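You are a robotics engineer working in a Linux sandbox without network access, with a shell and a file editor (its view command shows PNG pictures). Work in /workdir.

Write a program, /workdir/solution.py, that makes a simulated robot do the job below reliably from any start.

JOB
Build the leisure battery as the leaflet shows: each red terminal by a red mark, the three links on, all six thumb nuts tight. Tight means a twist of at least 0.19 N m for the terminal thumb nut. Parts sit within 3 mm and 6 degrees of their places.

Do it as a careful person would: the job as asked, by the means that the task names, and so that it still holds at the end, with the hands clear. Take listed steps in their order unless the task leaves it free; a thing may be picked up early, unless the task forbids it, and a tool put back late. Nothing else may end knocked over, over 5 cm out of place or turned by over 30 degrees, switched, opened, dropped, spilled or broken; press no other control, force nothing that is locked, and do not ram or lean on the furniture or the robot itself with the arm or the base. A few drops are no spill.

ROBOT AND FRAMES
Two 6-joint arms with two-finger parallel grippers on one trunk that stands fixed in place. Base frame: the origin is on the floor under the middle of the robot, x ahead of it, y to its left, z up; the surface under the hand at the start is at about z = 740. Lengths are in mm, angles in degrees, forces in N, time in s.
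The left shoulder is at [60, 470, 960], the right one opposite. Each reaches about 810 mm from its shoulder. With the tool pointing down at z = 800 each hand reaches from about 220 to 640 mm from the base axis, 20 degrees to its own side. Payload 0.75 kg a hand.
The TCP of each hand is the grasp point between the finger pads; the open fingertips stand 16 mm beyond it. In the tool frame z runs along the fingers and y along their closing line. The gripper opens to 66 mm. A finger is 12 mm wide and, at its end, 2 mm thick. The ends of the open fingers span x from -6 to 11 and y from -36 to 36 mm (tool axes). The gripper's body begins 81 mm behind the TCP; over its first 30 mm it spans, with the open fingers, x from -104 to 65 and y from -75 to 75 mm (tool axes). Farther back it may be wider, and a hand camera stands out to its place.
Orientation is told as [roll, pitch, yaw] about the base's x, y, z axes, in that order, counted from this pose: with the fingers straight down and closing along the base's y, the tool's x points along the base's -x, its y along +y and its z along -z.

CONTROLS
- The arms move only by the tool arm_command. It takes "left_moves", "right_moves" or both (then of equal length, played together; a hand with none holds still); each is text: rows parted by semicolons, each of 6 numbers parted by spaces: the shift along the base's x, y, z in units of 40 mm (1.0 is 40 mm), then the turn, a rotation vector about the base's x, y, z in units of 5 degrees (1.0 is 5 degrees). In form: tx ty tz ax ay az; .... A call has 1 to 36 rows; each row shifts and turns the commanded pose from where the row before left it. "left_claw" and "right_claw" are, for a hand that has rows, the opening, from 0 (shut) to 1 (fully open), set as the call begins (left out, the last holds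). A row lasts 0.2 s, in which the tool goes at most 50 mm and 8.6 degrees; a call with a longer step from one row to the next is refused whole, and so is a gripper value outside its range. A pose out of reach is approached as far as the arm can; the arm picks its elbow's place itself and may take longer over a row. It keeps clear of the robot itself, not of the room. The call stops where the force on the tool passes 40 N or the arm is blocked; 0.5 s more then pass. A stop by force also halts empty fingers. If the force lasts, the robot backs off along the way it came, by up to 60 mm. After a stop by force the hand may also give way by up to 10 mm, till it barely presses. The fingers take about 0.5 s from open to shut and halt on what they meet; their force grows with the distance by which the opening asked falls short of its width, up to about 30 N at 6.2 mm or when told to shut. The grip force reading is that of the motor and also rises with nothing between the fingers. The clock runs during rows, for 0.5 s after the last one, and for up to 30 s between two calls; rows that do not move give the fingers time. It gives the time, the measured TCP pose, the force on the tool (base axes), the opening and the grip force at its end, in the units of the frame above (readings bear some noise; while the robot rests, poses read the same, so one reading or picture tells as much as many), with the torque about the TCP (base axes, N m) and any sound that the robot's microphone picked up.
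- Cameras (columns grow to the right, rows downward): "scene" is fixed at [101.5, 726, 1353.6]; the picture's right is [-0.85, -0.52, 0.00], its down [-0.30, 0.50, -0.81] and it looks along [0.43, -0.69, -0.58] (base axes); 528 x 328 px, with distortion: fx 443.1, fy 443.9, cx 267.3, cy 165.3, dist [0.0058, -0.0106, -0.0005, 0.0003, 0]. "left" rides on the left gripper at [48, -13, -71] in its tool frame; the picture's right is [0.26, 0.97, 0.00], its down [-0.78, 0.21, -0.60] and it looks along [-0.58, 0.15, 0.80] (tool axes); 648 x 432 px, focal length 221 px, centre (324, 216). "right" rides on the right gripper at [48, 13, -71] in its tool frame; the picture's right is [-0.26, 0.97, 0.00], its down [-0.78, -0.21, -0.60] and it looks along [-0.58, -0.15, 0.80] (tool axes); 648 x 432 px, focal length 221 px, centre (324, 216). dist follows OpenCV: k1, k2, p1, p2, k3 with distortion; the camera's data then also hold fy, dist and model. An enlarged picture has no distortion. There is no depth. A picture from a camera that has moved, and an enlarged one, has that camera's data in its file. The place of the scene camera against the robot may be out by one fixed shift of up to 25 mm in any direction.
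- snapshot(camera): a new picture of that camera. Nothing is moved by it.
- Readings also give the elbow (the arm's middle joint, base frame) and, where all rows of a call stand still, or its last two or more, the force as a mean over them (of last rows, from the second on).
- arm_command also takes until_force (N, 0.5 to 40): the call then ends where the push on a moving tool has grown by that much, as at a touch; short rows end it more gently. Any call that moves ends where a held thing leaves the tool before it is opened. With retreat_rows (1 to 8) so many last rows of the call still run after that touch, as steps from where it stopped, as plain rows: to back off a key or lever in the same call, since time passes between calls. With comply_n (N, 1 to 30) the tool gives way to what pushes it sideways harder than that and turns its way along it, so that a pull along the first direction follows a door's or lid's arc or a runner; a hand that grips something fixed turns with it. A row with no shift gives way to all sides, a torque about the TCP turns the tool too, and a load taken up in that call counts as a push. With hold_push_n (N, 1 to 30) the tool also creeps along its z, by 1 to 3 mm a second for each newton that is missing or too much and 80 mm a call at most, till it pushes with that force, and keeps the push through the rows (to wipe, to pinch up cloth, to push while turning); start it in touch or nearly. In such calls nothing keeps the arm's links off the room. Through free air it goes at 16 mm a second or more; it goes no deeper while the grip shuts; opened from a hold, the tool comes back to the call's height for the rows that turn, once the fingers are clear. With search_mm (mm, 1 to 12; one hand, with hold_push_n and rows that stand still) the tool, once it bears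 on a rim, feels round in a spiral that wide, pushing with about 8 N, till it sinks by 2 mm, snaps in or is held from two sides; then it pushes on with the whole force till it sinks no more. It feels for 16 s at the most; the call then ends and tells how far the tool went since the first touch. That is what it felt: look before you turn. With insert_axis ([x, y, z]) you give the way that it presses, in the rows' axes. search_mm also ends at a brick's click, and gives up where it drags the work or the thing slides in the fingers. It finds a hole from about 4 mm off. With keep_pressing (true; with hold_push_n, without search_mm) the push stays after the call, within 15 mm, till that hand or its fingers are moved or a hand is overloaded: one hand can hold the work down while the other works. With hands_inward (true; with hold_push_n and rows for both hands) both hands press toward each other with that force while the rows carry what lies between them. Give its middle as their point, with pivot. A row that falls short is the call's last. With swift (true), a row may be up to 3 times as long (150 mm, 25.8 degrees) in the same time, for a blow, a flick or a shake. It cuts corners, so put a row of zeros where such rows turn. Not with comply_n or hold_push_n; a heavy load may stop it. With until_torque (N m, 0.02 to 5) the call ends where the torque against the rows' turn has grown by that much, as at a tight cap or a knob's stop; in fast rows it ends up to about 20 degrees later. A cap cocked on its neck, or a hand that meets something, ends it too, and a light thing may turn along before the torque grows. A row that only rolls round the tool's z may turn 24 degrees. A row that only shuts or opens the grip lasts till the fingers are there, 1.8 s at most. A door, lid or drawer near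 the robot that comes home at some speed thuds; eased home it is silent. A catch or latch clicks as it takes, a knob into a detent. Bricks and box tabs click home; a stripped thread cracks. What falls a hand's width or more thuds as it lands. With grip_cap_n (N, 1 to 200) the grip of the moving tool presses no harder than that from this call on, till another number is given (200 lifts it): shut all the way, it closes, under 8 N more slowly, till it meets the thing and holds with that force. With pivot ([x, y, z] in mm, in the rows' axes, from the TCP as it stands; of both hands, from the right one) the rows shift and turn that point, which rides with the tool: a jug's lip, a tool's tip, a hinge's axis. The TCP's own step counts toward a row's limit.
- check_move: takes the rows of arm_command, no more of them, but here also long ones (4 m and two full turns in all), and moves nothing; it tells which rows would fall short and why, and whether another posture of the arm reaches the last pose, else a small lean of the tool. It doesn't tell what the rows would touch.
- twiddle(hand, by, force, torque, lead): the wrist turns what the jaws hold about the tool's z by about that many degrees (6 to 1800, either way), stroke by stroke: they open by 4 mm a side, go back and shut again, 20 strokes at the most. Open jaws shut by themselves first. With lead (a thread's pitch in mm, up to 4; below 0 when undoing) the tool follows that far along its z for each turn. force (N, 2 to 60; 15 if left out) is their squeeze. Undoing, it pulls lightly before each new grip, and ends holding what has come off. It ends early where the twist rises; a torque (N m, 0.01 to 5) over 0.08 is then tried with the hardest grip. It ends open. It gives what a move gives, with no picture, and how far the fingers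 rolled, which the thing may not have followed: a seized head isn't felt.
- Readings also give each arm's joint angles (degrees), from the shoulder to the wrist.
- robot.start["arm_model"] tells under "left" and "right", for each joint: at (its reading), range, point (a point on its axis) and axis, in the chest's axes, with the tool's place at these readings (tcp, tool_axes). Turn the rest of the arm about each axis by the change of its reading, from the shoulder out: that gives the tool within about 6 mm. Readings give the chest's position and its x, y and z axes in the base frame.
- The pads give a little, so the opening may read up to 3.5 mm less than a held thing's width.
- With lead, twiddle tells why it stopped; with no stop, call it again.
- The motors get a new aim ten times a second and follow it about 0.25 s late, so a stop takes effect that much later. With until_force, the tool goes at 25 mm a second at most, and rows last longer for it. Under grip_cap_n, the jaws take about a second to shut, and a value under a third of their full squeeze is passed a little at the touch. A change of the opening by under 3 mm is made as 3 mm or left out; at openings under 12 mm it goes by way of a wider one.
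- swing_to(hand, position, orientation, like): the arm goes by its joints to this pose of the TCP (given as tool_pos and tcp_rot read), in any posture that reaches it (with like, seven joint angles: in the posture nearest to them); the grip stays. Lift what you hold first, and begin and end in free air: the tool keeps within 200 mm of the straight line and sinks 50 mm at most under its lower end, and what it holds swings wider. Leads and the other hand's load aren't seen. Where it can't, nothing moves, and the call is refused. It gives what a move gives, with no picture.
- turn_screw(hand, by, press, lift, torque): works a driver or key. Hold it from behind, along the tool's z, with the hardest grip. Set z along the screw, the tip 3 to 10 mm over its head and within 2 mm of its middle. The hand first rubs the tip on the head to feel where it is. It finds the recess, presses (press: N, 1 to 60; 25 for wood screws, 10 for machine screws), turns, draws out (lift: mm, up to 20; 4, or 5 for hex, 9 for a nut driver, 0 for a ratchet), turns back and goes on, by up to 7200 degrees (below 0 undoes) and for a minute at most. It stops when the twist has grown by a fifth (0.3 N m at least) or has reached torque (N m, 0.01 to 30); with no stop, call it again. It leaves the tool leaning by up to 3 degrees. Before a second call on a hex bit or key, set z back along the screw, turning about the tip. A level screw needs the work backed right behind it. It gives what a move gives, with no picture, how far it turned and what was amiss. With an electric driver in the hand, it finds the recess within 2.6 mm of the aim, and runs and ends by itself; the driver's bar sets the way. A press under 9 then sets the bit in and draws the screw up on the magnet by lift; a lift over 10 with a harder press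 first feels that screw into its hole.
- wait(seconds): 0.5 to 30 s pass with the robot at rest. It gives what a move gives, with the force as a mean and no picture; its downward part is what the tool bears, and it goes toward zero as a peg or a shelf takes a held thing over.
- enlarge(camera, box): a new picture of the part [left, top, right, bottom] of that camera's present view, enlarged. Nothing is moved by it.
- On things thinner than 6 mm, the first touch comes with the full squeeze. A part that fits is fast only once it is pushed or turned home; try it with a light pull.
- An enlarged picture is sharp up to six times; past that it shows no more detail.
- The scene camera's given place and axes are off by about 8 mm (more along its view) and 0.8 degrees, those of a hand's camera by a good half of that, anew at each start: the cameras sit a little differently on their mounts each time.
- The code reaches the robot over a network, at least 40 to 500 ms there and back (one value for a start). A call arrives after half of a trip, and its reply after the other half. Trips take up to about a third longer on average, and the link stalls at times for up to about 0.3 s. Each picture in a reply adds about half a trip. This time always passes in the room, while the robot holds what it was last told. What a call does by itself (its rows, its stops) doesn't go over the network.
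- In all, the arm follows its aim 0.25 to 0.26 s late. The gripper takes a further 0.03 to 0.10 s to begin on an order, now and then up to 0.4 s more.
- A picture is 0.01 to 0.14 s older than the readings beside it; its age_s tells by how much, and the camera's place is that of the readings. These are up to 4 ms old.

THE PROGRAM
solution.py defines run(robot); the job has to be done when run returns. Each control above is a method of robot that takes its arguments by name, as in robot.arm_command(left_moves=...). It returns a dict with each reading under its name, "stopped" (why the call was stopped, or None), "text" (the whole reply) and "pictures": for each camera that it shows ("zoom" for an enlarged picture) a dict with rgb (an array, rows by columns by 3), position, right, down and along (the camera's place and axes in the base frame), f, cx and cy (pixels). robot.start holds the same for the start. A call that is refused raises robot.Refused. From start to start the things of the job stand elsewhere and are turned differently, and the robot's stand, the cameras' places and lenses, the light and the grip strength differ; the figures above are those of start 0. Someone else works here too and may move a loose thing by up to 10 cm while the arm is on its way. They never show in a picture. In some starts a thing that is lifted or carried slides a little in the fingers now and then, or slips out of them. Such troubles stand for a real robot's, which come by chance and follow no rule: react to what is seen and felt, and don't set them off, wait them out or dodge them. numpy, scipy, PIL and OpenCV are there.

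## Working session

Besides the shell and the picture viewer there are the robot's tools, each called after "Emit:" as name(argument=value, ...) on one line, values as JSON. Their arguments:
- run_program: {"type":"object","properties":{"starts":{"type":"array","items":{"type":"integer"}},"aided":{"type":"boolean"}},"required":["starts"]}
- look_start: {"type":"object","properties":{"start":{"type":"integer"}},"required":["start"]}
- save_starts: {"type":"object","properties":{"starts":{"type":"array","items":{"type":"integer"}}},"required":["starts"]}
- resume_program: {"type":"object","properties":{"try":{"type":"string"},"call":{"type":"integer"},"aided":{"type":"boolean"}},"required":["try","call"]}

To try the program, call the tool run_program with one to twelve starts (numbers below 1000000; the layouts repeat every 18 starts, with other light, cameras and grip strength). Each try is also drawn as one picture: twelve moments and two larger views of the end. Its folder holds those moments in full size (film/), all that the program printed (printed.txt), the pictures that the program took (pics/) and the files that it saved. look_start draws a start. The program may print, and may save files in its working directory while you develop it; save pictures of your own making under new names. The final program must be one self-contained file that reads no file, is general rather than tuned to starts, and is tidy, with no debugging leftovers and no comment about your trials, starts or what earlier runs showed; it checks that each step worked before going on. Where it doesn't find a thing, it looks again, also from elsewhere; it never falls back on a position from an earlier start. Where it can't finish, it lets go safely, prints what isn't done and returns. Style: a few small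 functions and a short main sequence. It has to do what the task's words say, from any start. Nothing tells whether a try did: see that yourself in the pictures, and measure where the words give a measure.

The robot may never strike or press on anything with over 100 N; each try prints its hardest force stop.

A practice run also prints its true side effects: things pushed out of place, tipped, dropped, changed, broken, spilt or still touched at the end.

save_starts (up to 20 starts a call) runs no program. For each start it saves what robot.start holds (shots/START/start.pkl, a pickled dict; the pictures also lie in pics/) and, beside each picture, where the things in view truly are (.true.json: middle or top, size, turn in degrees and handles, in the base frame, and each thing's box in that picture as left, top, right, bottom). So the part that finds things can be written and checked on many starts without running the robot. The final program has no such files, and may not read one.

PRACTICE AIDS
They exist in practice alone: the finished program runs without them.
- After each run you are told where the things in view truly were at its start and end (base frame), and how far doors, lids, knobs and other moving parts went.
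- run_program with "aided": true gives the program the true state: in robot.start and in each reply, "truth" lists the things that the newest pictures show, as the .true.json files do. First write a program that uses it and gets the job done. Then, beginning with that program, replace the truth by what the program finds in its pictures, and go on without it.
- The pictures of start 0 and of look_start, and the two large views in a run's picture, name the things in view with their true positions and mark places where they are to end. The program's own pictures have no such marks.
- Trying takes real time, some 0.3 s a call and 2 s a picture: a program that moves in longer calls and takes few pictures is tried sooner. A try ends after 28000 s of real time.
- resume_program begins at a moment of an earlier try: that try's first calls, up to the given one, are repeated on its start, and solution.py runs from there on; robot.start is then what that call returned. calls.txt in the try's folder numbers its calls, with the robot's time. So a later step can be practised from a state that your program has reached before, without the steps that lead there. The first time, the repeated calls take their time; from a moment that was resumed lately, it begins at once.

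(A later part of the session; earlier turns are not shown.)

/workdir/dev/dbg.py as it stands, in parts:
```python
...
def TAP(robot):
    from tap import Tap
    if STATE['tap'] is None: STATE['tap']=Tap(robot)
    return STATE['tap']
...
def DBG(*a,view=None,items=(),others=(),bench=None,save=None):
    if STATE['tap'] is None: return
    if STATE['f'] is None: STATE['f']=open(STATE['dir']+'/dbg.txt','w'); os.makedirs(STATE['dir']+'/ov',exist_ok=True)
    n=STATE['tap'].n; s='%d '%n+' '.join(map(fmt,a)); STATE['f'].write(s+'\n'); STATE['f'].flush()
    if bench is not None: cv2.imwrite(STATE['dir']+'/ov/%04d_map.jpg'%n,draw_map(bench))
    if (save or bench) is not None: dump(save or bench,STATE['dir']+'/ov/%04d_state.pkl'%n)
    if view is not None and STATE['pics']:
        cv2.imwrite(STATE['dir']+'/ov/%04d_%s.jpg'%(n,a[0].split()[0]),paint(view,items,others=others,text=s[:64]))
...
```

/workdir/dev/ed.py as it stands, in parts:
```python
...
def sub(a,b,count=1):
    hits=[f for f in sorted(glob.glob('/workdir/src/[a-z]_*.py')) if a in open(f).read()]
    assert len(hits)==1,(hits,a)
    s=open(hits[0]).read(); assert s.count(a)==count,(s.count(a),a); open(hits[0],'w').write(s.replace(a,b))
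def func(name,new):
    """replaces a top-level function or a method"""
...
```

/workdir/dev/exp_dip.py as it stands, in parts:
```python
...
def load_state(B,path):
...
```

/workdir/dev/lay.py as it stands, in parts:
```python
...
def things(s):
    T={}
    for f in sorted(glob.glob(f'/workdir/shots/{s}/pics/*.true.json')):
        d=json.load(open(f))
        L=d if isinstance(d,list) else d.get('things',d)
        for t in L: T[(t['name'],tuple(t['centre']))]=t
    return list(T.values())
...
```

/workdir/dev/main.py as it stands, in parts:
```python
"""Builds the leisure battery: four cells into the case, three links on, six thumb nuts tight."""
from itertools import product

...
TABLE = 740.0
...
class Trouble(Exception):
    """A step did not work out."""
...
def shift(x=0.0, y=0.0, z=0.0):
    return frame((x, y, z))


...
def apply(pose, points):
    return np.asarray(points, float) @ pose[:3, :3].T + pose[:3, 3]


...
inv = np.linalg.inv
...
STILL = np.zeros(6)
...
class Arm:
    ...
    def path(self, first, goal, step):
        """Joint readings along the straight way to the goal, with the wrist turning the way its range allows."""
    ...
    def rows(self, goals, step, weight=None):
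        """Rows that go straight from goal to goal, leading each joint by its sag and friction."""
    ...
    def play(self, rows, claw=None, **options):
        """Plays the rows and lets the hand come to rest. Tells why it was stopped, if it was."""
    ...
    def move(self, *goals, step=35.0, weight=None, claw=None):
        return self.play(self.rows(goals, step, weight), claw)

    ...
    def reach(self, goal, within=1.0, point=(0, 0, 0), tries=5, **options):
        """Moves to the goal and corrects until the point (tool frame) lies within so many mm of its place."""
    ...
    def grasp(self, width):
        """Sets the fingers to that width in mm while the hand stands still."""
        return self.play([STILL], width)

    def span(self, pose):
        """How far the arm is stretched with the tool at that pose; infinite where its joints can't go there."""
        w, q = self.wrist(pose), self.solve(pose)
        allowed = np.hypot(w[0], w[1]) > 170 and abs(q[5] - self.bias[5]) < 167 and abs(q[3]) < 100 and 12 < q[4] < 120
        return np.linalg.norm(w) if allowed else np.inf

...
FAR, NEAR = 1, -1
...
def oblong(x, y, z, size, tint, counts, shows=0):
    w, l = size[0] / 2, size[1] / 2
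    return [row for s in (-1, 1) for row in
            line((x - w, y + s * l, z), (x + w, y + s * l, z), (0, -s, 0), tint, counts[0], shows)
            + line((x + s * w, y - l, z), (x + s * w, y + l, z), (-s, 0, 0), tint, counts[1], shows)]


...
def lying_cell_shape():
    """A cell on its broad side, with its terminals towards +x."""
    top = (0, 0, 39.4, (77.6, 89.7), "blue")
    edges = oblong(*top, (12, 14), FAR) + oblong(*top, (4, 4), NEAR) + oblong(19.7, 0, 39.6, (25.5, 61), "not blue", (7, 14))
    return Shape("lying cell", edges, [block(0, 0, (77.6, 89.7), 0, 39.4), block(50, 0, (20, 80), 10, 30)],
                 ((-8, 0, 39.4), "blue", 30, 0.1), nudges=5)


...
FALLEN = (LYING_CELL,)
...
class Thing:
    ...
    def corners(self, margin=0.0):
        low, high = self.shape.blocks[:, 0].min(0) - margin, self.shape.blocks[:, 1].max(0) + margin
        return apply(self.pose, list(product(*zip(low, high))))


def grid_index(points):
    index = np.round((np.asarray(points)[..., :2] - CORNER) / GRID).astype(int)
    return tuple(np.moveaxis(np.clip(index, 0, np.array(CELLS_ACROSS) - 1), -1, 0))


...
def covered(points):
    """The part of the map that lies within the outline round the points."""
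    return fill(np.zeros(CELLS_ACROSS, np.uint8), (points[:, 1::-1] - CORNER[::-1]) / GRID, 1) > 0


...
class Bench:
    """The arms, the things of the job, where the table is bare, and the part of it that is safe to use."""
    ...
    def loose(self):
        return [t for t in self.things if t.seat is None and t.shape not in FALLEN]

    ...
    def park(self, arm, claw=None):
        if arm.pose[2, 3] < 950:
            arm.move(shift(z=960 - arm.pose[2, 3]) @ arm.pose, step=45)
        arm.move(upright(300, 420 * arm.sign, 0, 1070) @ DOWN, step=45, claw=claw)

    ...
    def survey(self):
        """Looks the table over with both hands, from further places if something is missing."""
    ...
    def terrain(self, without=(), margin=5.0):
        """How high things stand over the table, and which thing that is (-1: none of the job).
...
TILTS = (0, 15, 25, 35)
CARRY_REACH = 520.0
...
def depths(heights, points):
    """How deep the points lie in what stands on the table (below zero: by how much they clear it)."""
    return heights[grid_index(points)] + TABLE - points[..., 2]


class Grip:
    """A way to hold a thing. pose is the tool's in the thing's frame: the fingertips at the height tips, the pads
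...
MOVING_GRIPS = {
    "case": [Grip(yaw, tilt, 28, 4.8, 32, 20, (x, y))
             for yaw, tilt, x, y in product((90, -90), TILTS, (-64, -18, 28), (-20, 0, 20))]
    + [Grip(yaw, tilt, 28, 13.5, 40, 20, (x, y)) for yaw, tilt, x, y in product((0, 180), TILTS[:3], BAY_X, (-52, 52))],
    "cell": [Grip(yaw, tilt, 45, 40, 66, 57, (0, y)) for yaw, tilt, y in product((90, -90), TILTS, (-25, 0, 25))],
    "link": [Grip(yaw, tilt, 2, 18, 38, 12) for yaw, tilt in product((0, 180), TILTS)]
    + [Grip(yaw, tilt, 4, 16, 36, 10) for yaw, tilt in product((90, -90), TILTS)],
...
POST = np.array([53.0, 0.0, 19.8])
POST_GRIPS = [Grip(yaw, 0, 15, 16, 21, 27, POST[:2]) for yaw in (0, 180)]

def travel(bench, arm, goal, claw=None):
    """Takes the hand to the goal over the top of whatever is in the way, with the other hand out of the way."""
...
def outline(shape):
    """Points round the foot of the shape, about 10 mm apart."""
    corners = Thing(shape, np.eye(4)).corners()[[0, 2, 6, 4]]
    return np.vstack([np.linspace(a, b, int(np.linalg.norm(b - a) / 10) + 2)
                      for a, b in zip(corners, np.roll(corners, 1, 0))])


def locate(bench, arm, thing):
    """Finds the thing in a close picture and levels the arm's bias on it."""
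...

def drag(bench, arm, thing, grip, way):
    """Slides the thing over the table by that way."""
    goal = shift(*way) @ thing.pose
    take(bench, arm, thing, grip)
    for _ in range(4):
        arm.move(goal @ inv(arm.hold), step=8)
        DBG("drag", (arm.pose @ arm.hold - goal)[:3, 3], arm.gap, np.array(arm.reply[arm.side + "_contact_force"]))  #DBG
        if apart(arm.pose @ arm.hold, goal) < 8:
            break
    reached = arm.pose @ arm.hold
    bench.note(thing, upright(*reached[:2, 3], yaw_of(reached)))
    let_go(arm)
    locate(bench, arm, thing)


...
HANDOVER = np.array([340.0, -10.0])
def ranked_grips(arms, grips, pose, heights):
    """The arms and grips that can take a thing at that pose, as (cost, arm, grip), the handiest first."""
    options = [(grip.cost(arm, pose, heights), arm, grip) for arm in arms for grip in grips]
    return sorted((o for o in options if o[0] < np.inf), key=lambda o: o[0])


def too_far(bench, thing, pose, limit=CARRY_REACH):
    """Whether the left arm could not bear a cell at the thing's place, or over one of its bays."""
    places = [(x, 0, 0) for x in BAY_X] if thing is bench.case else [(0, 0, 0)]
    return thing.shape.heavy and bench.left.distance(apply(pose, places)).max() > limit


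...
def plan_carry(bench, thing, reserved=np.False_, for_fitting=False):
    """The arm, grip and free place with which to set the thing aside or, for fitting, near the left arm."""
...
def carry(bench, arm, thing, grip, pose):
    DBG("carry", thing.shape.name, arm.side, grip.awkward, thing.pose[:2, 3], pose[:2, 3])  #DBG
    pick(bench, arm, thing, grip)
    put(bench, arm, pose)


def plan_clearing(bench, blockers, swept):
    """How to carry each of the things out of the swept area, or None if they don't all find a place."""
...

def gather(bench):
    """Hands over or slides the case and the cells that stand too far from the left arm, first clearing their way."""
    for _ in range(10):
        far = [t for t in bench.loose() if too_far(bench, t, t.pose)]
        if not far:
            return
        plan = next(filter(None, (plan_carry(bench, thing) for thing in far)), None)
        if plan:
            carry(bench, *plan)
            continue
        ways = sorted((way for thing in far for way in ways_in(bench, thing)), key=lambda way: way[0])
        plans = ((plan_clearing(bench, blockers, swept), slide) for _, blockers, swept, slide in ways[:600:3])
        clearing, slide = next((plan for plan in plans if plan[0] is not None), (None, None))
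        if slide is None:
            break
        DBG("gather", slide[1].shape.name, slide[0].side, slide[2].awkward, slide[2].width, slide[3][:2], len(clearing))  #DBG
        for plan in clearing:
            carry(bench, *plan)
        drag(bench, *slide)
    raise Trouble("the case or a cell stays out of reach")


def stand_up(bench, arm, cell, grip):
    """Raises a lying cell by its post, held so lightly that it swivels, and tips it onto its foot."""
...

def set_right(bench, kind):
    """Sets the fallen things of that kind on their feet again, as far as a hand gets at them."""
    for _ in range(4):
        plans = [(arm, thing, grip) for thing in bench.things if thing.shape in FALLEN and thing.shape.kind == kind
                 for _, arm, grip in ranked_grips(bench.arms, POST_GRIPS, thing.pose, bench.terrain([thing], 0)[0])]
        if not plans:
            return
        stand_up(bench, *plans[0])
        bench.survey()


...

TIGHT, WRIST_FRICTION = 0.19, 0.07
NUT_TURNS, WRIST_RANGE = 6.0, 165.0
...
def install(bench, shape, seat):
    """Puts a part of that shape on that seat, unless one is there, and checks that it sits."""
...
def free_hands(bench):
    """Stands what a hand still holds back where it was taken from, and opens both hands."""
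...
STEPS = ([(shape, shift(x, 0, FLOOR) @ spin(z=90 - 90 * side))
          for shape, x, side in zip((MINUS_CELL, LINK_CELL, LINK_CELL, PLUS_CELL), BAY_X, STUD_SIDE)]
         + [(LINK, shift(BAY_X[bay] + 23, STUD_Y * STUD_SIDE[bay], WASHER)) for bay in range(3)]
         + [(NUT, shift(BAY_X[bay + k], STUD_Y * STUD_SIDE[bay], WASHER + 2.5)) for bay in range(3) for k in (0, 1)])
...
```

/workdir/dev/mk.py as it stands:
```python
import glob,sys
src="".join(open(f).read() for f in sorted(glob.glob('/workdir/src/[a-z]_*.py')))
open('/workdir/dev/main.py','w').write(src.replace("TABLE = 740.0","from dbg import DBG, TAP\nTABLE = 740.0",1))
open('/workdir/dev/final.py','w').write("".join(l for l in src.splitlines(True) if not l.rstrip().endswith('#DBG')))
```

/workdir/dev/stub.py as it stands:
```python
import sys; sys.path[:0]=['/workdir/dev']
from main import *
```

View /workdir/tmp/s.png

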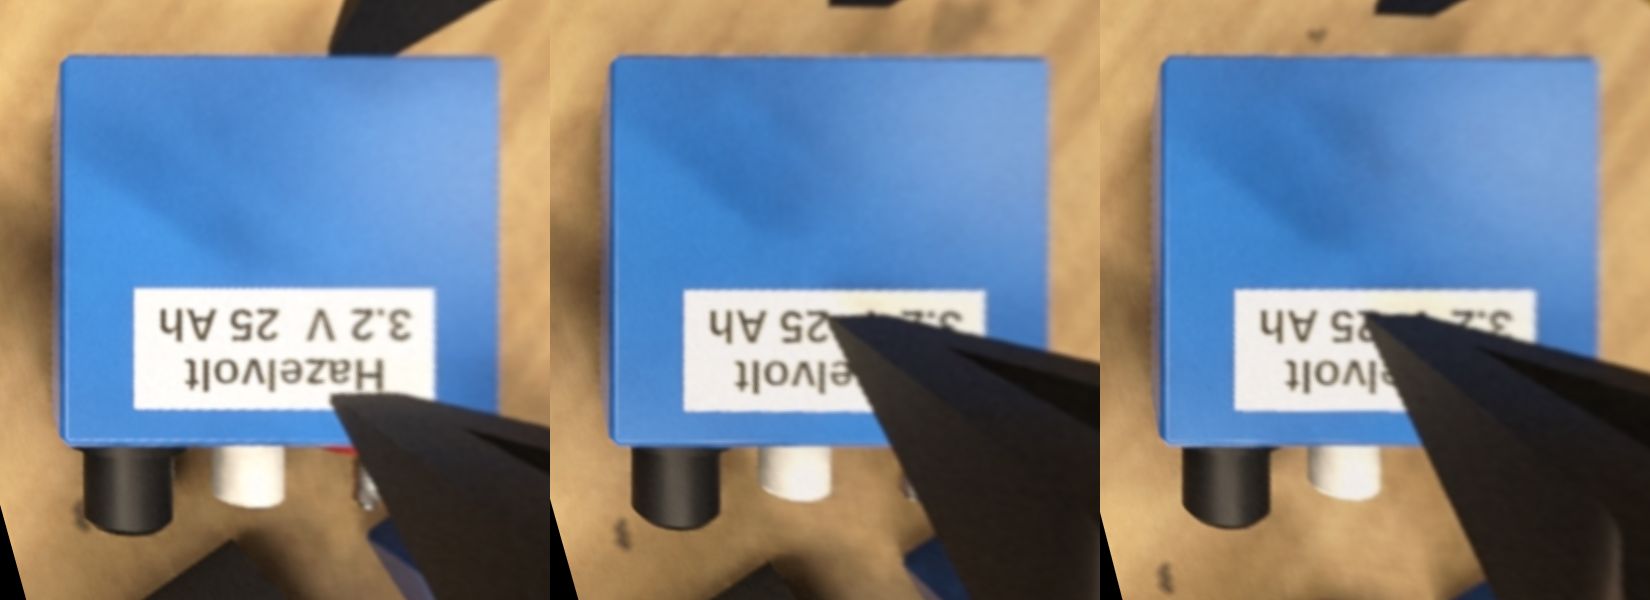

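```bash
cd /workdir/dev; cat ed.py; cat > e1.py <<'E'
from ed import *
sub('''    top = (0, 0, 39.4, (77.6, 89.7), "blue")
    edges = oblong(*top, (12, 14), FAR) + oblong(*top, (4, 4), NEAR) + oblong(19.7, 0, 39.6, (25.5, 61), "not blue", (7, 14))''',
'''    top = (0, 0, 39.4, (77, 87.5), "blue")
    edges = oblong(*top, (12, 14), FAR) + oblong(*top, (4, 4), NEAR) + oblong(20, 0, 39.6, (24.2, 60.2), "not blue", (7, 14))''')
sub('''    "link": [Grip(yaw, tilt, 2, 18, 38, 12)''','''    "lying cell": [Grip(yaw, tilt, 41, 0, 40, 5) for yaw, tilt in product(range(0, 360, 90), TILTS[:2])],
    "link": [Grip(yaw, tilt, 2, 18, 38, 12)''')
func('take','''def approach(bench, arm, thing, grip):
    """Brings the open fingers to their place on the thing, aiming by two close pictures. Tells if they got there."""
    travel(bench, arm, shift(z=grip.clear + 25) @ thing.pose @ grip.pose, claw=grip.opening + 16)
    locate(bench, arm, thing)
    arm.reach(shift(z=grip.clear + 5) @ thing.pose @ grip.pose, 2, tries=2, claw=grip.opening)
    locate(bench, arm, thing)
    goal = thing.pose @ grip.pose
    stopped = arm.reach(goal, 1.2, (0, 0, 12), tries=4, step=10)
    if "robot's body" in arm.reply["text"]:
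        stopped = arm.grasp(grip.width + 6) or arm.reach(shift(x=2) @ goal, 1.2, (0, 0, 12), tries=3, step=4)
    return not stopped and abs((inv(goal) @ arm.pose)[2, 3]) < 5


def take(bench, arm, thing, grip):
    """Closes the fingers on the thing."""
    stopped = not approach(bench, arm, thing, grip) or arm.grasp(0)
    DBG("grasp", thing.shape.name, arm.gap, arm.squeeze, (inv(thing.pose @ grip.pose) @ arm.pose)[:3, 3])  #DBG
    if stopped or not -4 < arm.gap - grip.width < 3:
        grip.awkward += 10
        raise Trouble("the fingers missed the %s" % thing.shape.name)
    arm.load, arm.grip, arm.hold, thing.home = thing, grip, inv(arm.pose) @ thing.pose, thing.pose
''')
sub('''def drag(bench, arm, thing, grip, way):''','''def shove(bench, arm, thing, grip, way):
    """Slides a thing that is too wide for the fingers by pressing on its top."""
    approach(bench, arm, thing, grip)
    beyond = way * (1 + 10 / np.linalg.norm(way))
    arm.play([STILL] * 3 + arm.rows([shift(*beyond) @ arm.pose], 4), hold_push_n=12)
    arm.move(shift(z=30) @ arm.pose)


def drag(bench, arm, thing, grip, way):''')
func('ways_in','''def slides(bench, thing, suits):
    """Straight slides that bring the thing to a pose that suits, as (cost, things in the way, area swept, slide)."""
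    heights, owners = bench.terrain([thing], 15)
    edge, start = apply(thing.pose, outline(thing.shape)), covered(thing.corners(18))
    grips = MOVING_GRIPS.get(thing.shape.name) or MOVING_GRIPS[thing.shape.kind]
    options = ranked_grips(bench.arms, grips, thing.pose, bench.terrain([thing])[0])
    for way in np.mgrid[-306:150:12.0, -150:360:12.0, 0:1].reshape(3, -1).T:
        goal = shift(*way) @ thing.pose
        if not bench.usable[grid_index(edge + way)].all() or not suits(bench, thing, goal, heights):
            continue
        for cost, arm, grip in [o for o in options[:8] if o[1].span(shift(z=o[2].clear) @ goal @ o[2].pose) < 580][:3]:
            steps = np.linspace(0 * way, way, int(np.linalg.norm(way) / 14) + 2)[1:, None]
            points = np.vstack([edge, apply(thing.pose, grip.hand)]) + steps
            met = points[(depths(heights, points) > -5) & ~start[grid_index(points)]]
            blockers = [bench.things[k] if k >= 0 else None for k in np.unique(owners[grid_index(met)])]
            if all(t in bench.loose() and t is not bench.case and not too_far(bench, t, t.pose) for t in blockers):
                crowding = max(130 - np.linalg.norm((edge + way)[:, :2] - HANDOVER, axis=1).min(), 0)
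                cost += np.linalg.norm(way) / 2 + 100 * len(blockers) + (crowding if thing is bench.case else 0)
                yield cost, blockers, covered(points[points[..., 2] < TABLE + 110]), (arm, thing, grip, way)


def clear_a_way(bench, things, suits):
    """Picks the best slide for one of the things and carries off what is in its way. Gives that slide."""
    ways = sorted((way for thing in things for way in slides(bench, thing, suits)), key=lambda way: way[0])
    for _, blockers, swept, slide in ways[:600:3]:
        clearing = plan_clearing(bench, blockers, swept)
        if clearing is not None:
            DBG("gather", slide[1].shape.name, slide[0].side, slide[2].awkward, slide[2].width, slide[3][:2], len(clearing))  #DBG
            for plan in clearing:
                carry(bench, *plan)
            return slide
    raise Trouble("there is no way to slide the %s" % things[0].shape.name)


def within_reach(bench, thing, pose, _):
    return too_far(bench, thing, pose, CARRY_REACH - 110) and not too_far(bench, thing, pose, CARRY_REACH - 18)
''')
func('gather','''def gather(bench):
    """Hands over or slides the case and the cells that stand too far from the left arm."""
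    for _ in range(10):
        far = [t for t in bench.loose() if too_far(bench, t, t.pose)]
        if not far:
            return
        plan = next(filter(None, (plan_carry(bench, thing) for thing in far)), None)
        if plan:
            carry(bench, *plan)
        else:
            drag(bench, *clear_a_way(bench, far, within_reach))
    raise Trouble("the case or a cell stays out of reach")
''')
func('set_right','''def post_grips(bench, _, pose, heights):
    return ranked_grips(bench.arms, POST_GRIPS, pose, heights)


def set_right(bench, kind):
    """Sets the fallen things of that kind on their feet again."""
    for _ in range(5):
        fallen = next((t for t in bench.things if t.shape in FALLEN and t.shape.kind == kind), None)
        if fallen is None:
            return
        options = post_grips(bench, fallen, fallen.pose, bench.terrain([fallen], 0)[0])
        if options:
            stand_up(bench, options[0][1], fallen, options[0][2])
        else:
            shove(bench, *clear_a_way(bench, [fallen], post_grips))
        bench.survey()
''')
sub('''27, POST[:2]) for yaw''','''27, POST[:2], CARRY_REACH + 20) for yaw''')
E
python3 e1.py; python3 mk.py; cd ..; cat > solution.py <<'E'
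import sys; sys.path[:0]=['/workdir/dev']
from exp_dip import *
def run(robot):
    robot=TAP(robot); B=Bench(robot); load_state(B,'/workdir/runs/035_start4/ov/0028_state.pkl')
    set_right(B,'cell')
E
```

```text
import glob
def sub(a,b,count=1):
    hits=[f for f in sorted(glob.glob('/workdir/src/[a-z]_*.py')) if a in open(f).read()]
    assert len(hits)==1,(hits,a)
    s=open(hits[0]).read(); assert s.count(a)==count,(s.count(a),a); open(hits[0],'w').write(s.replace(a,b))
def func(name,new):
    """replaces a top-level function or a method"""
    import re
    for f in sorted(glob.glob('/workdir/src/[a-z]_*.py')):
        L=open(f).read().split('\n')
        ind=len(new)-len(new.lstrip(' '))
        for i,l in enumerate(L):
            if re.match(r' {%d}(def|class) %s\b'%(ind,name),l):
                j=i+1
                while j<len(L) and (not L[j].strip() or len(L[j])-len(L[j].lstrip())>ind): j+=1
                while not L[j-1].strip(): j-=1
                L[i:j]=new.rstrip('\n').split('\n'); open(f,'w').write('\n'.join(L)); return
    raise KeyError(name)
```

Emit:
resume_program(try="029_start4", call=117, aided=true)

```text
start 4: the program ran to its end; ended at 324 s after 78 calls; force stops 0; side effects: none; picture: runs/037_start4/film.png
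truly, at the start (base frame, mm): cell case middle [429.0, 86.0, 764.0], turned -110.0 degrees; minus end cell middle [350.0, 428.0, 791.0], turned -45.0 degrees; link cell middle [258.0, 37.0, 789.0], turned 114.0 degrees; link cell middle [308.0, 295.0, 789.0], turned 160.0 degrees; plus end cell middle [511.0, 351.0, 791.0], turned 67.0 degrees; copper cell link middle [253.0, -87.0, 746.0], turned -165.0 degrees; copper cell link middle [406.0, -136.0, 746.0], turned -74.0 degrees; copper cell link middle [469.0, -113.0, 746.0], turned -106.0 degrees; terminal thumb nut middle [263.0, -326.0, 751.0], turned 103.0 degrees; terminal thumb nut middle [342.0, -78.0, 751.0], turned 75.0 degrees; terminal thumb nut middle [432.0, -273.0, 751.0], turned -113.0 degrees; terminal thumb nut middle [388.0, -210.0, 751.0], turned -66.0 degrees; terminal thumb nut middle [351.0, -270.0, 751.0], turned -120.0 degrees; terminal thumb nut middle [524.0, -137.0, 751.0], turned 23.0 degrees; large burner lid middle [330.0, -390.0, 747.0], turned -90.0 degrees; pan support middle [465.0, -440.0, 764.0], turned -95.0 degrees
truly, at the end (base frame, mm): cell case middle [448.0, 202.0, 764.0], turned -111.0 degrees; minus end cell middle [375.0, 415.0, 791.0], turned -55.0 degrees; link cell middle [258.0, 37.0, 789.0], turned 114.0 degrees; link cell middle [308.0, 295.0, 789.0], turned 160.0 degrees; plus end cell middle [511.0, 351.0, 791.0], turned 67.0 degrees; copper cell link middle [253.0, -87.0, 746.0], turned -165.0 degrees; copper cell link middle [406.0, -136.0, 746.0], turned -74.0 degrees; copper cell link middle [469.0, -113.0, 746.0], turned -106.0 degrees; terminal thumb nut middle [263.0, -326.0, 751.0], turned 103.0 degrees; terminal thumb nut middle [342.0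, -78.0, 751.0], turned 75.0 degrees; terminal thumb nut middle [432.0, -273.0, 751.0], turned -113.0 degrees; terminal thumb nut middle [388.0, -210.0, 751.0], turned -66.0 degrees; terminal thumb nut middle [351.0, -270.0, 751.0], turned -120.0 degrees; terminal thumb nut middle [524.0, -137.0, 751.0], turned 23.0 degrees; large burner lid middle [330.0, -390.0, 747.0], turned -90.0 degrees; small burner crown middle [316.0, -477.0, 750.0], turned -130.0 degrees
```

```bash
cd /workdir; cat runs/037_start4/dbg.txt | cut -c1-330
```

```text
0 gather lying cell left 0.00 0 [-18.  18.] 0
2 reach left [-1.8  0.9 -1.3] [ 0.1 -0.6 -0.3] [ 0.2 -0.1 -0.2 -0.6 -0.1  0.3]
3 locate lying cell 0.95 75 [1.8 0.1 0.9] [0.  0.1]
4 reach left [1.7 0.1 1.4] [-0.1  0.3 -0.3] [ 0.1  0.1  0.2  0.4 -0.1 -0.6]
5 locate lying cell 0.90 52 [-0.1  0.1 -0.2] [0.2 0.1]
6 reach left [1.1 0.4 0.4] [-0.1  0.2 -0. ] [ 0.   0.   0.1  0.4 -0.  -0.2]
37 survey 4 16 case 451 204 -111; link cell 311 297 161; plus cell 514 354 68; link cell 262 38 114; nut 437 -272 -2; nut 528 -134 0; nut 393 -208 0; nut 356 -268 -0; lying cell 381 403 -63; link 411 -134 106; nut 269 -324 2; nut 346 -77 0; link 257 -86 15; link 473 -110 74; [-0.3  0.3 -0.5  1.6 -0.3  1.9] [ 1.3  0.6 -0.6 -2.9 -
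39 reach left [-0.8  0.7 -0.9] [ 0.   0.2 -0.1] [-0.1  0.1 -0.4  0.2  0.5 -0.3]
40 locate lying cell 0.99 74 [ 1.5 -0.9  1.4] [1.1 1.2]
41 reach left [ 1.3 -0.9  0.4] [ 0.  -0.1  0.3] [ 0.1 -0.2  0.4 -0.1 -0.3  0.5]
42 locate lying cell 1.00 73 [-0.5 -0.3 -0.8] [0.1 0.2]
43 reach left [-1.  -0.2 -0.7] [-0.  -0.  -0.1] [-0.1 -0.1 -0.1 -0.   0.1 -0.3]
44 grasp lying cell 15.70 28.20 [-1.2 -0.1 -0.4]
46 raised 15.70 11.30 [-11.3   2.9 107. ] [ 5.8 -1.1 -3.3]
78 survey 5 16 case 452 204 -111; link cell 262 38 115; link cell 311 297 160; plus cell 514 354 68; nut 528 -134 -0; nut 357 -268 -0; nut 393 -208 -0; nut 346 -75 -0; minus cell 378 417 -55; nut 269 -324 5; link 411 -135 106; nut 438 -271 0; link 473 -110 74; link 258 -87 16; [-0.3  0.3 -0.5  1.6 -0.3  1.9] [ 1.3  0.6 -0.6 -2.9
```

```bash
cd /workdir/dev; cat > e1.py <<'E'
from ed import *
sub("TIGHT, WRIST_FRICTION = 0.19, 0.07","TIGHT, WRIST_FRICTION = 0.19, 0.05")
func('run','''def run(robot):
    robot = TAP(robot)  #DBG
    bench, steps, lost = Bench(robot), list(STEPS), True
    for _ in range(6):
        try:
            free_hands(bench)
            if steps:
                bench.survey()
            while steps:
                install(bench, *steps[0])
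                steps.pop(0)
                DBG("DONE", len(steps), max(a.reply["t"] for a in bench.arms), save=bench)  #DBG
            break
        except (Trouble, robot.Refused) as trouble:
            print("Looking again:", trouble)
            DBG("TROUBLE", len(steps), trouble)  #DBG
    with suppress(Trouble, robot.Refused):
        free_hands(bench)
    for arm in bench.arms:
        bench.park(arm, 66)
    print("Not done: " + ", ".join(shape.name for shape, _ in steps) if steps else "The battery is built.")
''')
sub('''    bench, steps, lost = Bench(robot), list(STEPS), True
''','''    bench, steps = Bench(robot), list(STEPS)
''')
sub('''            if steps:
                bench.survey()
''','''            bench.survey()
''')
sub('from itertools import product','from contextlib import suppress\nfrom itertools import product')
E
python3 e1.py; python3 mk.py; cd ..; cp dev/stub.py solution.py
```

```text
(no output)
```

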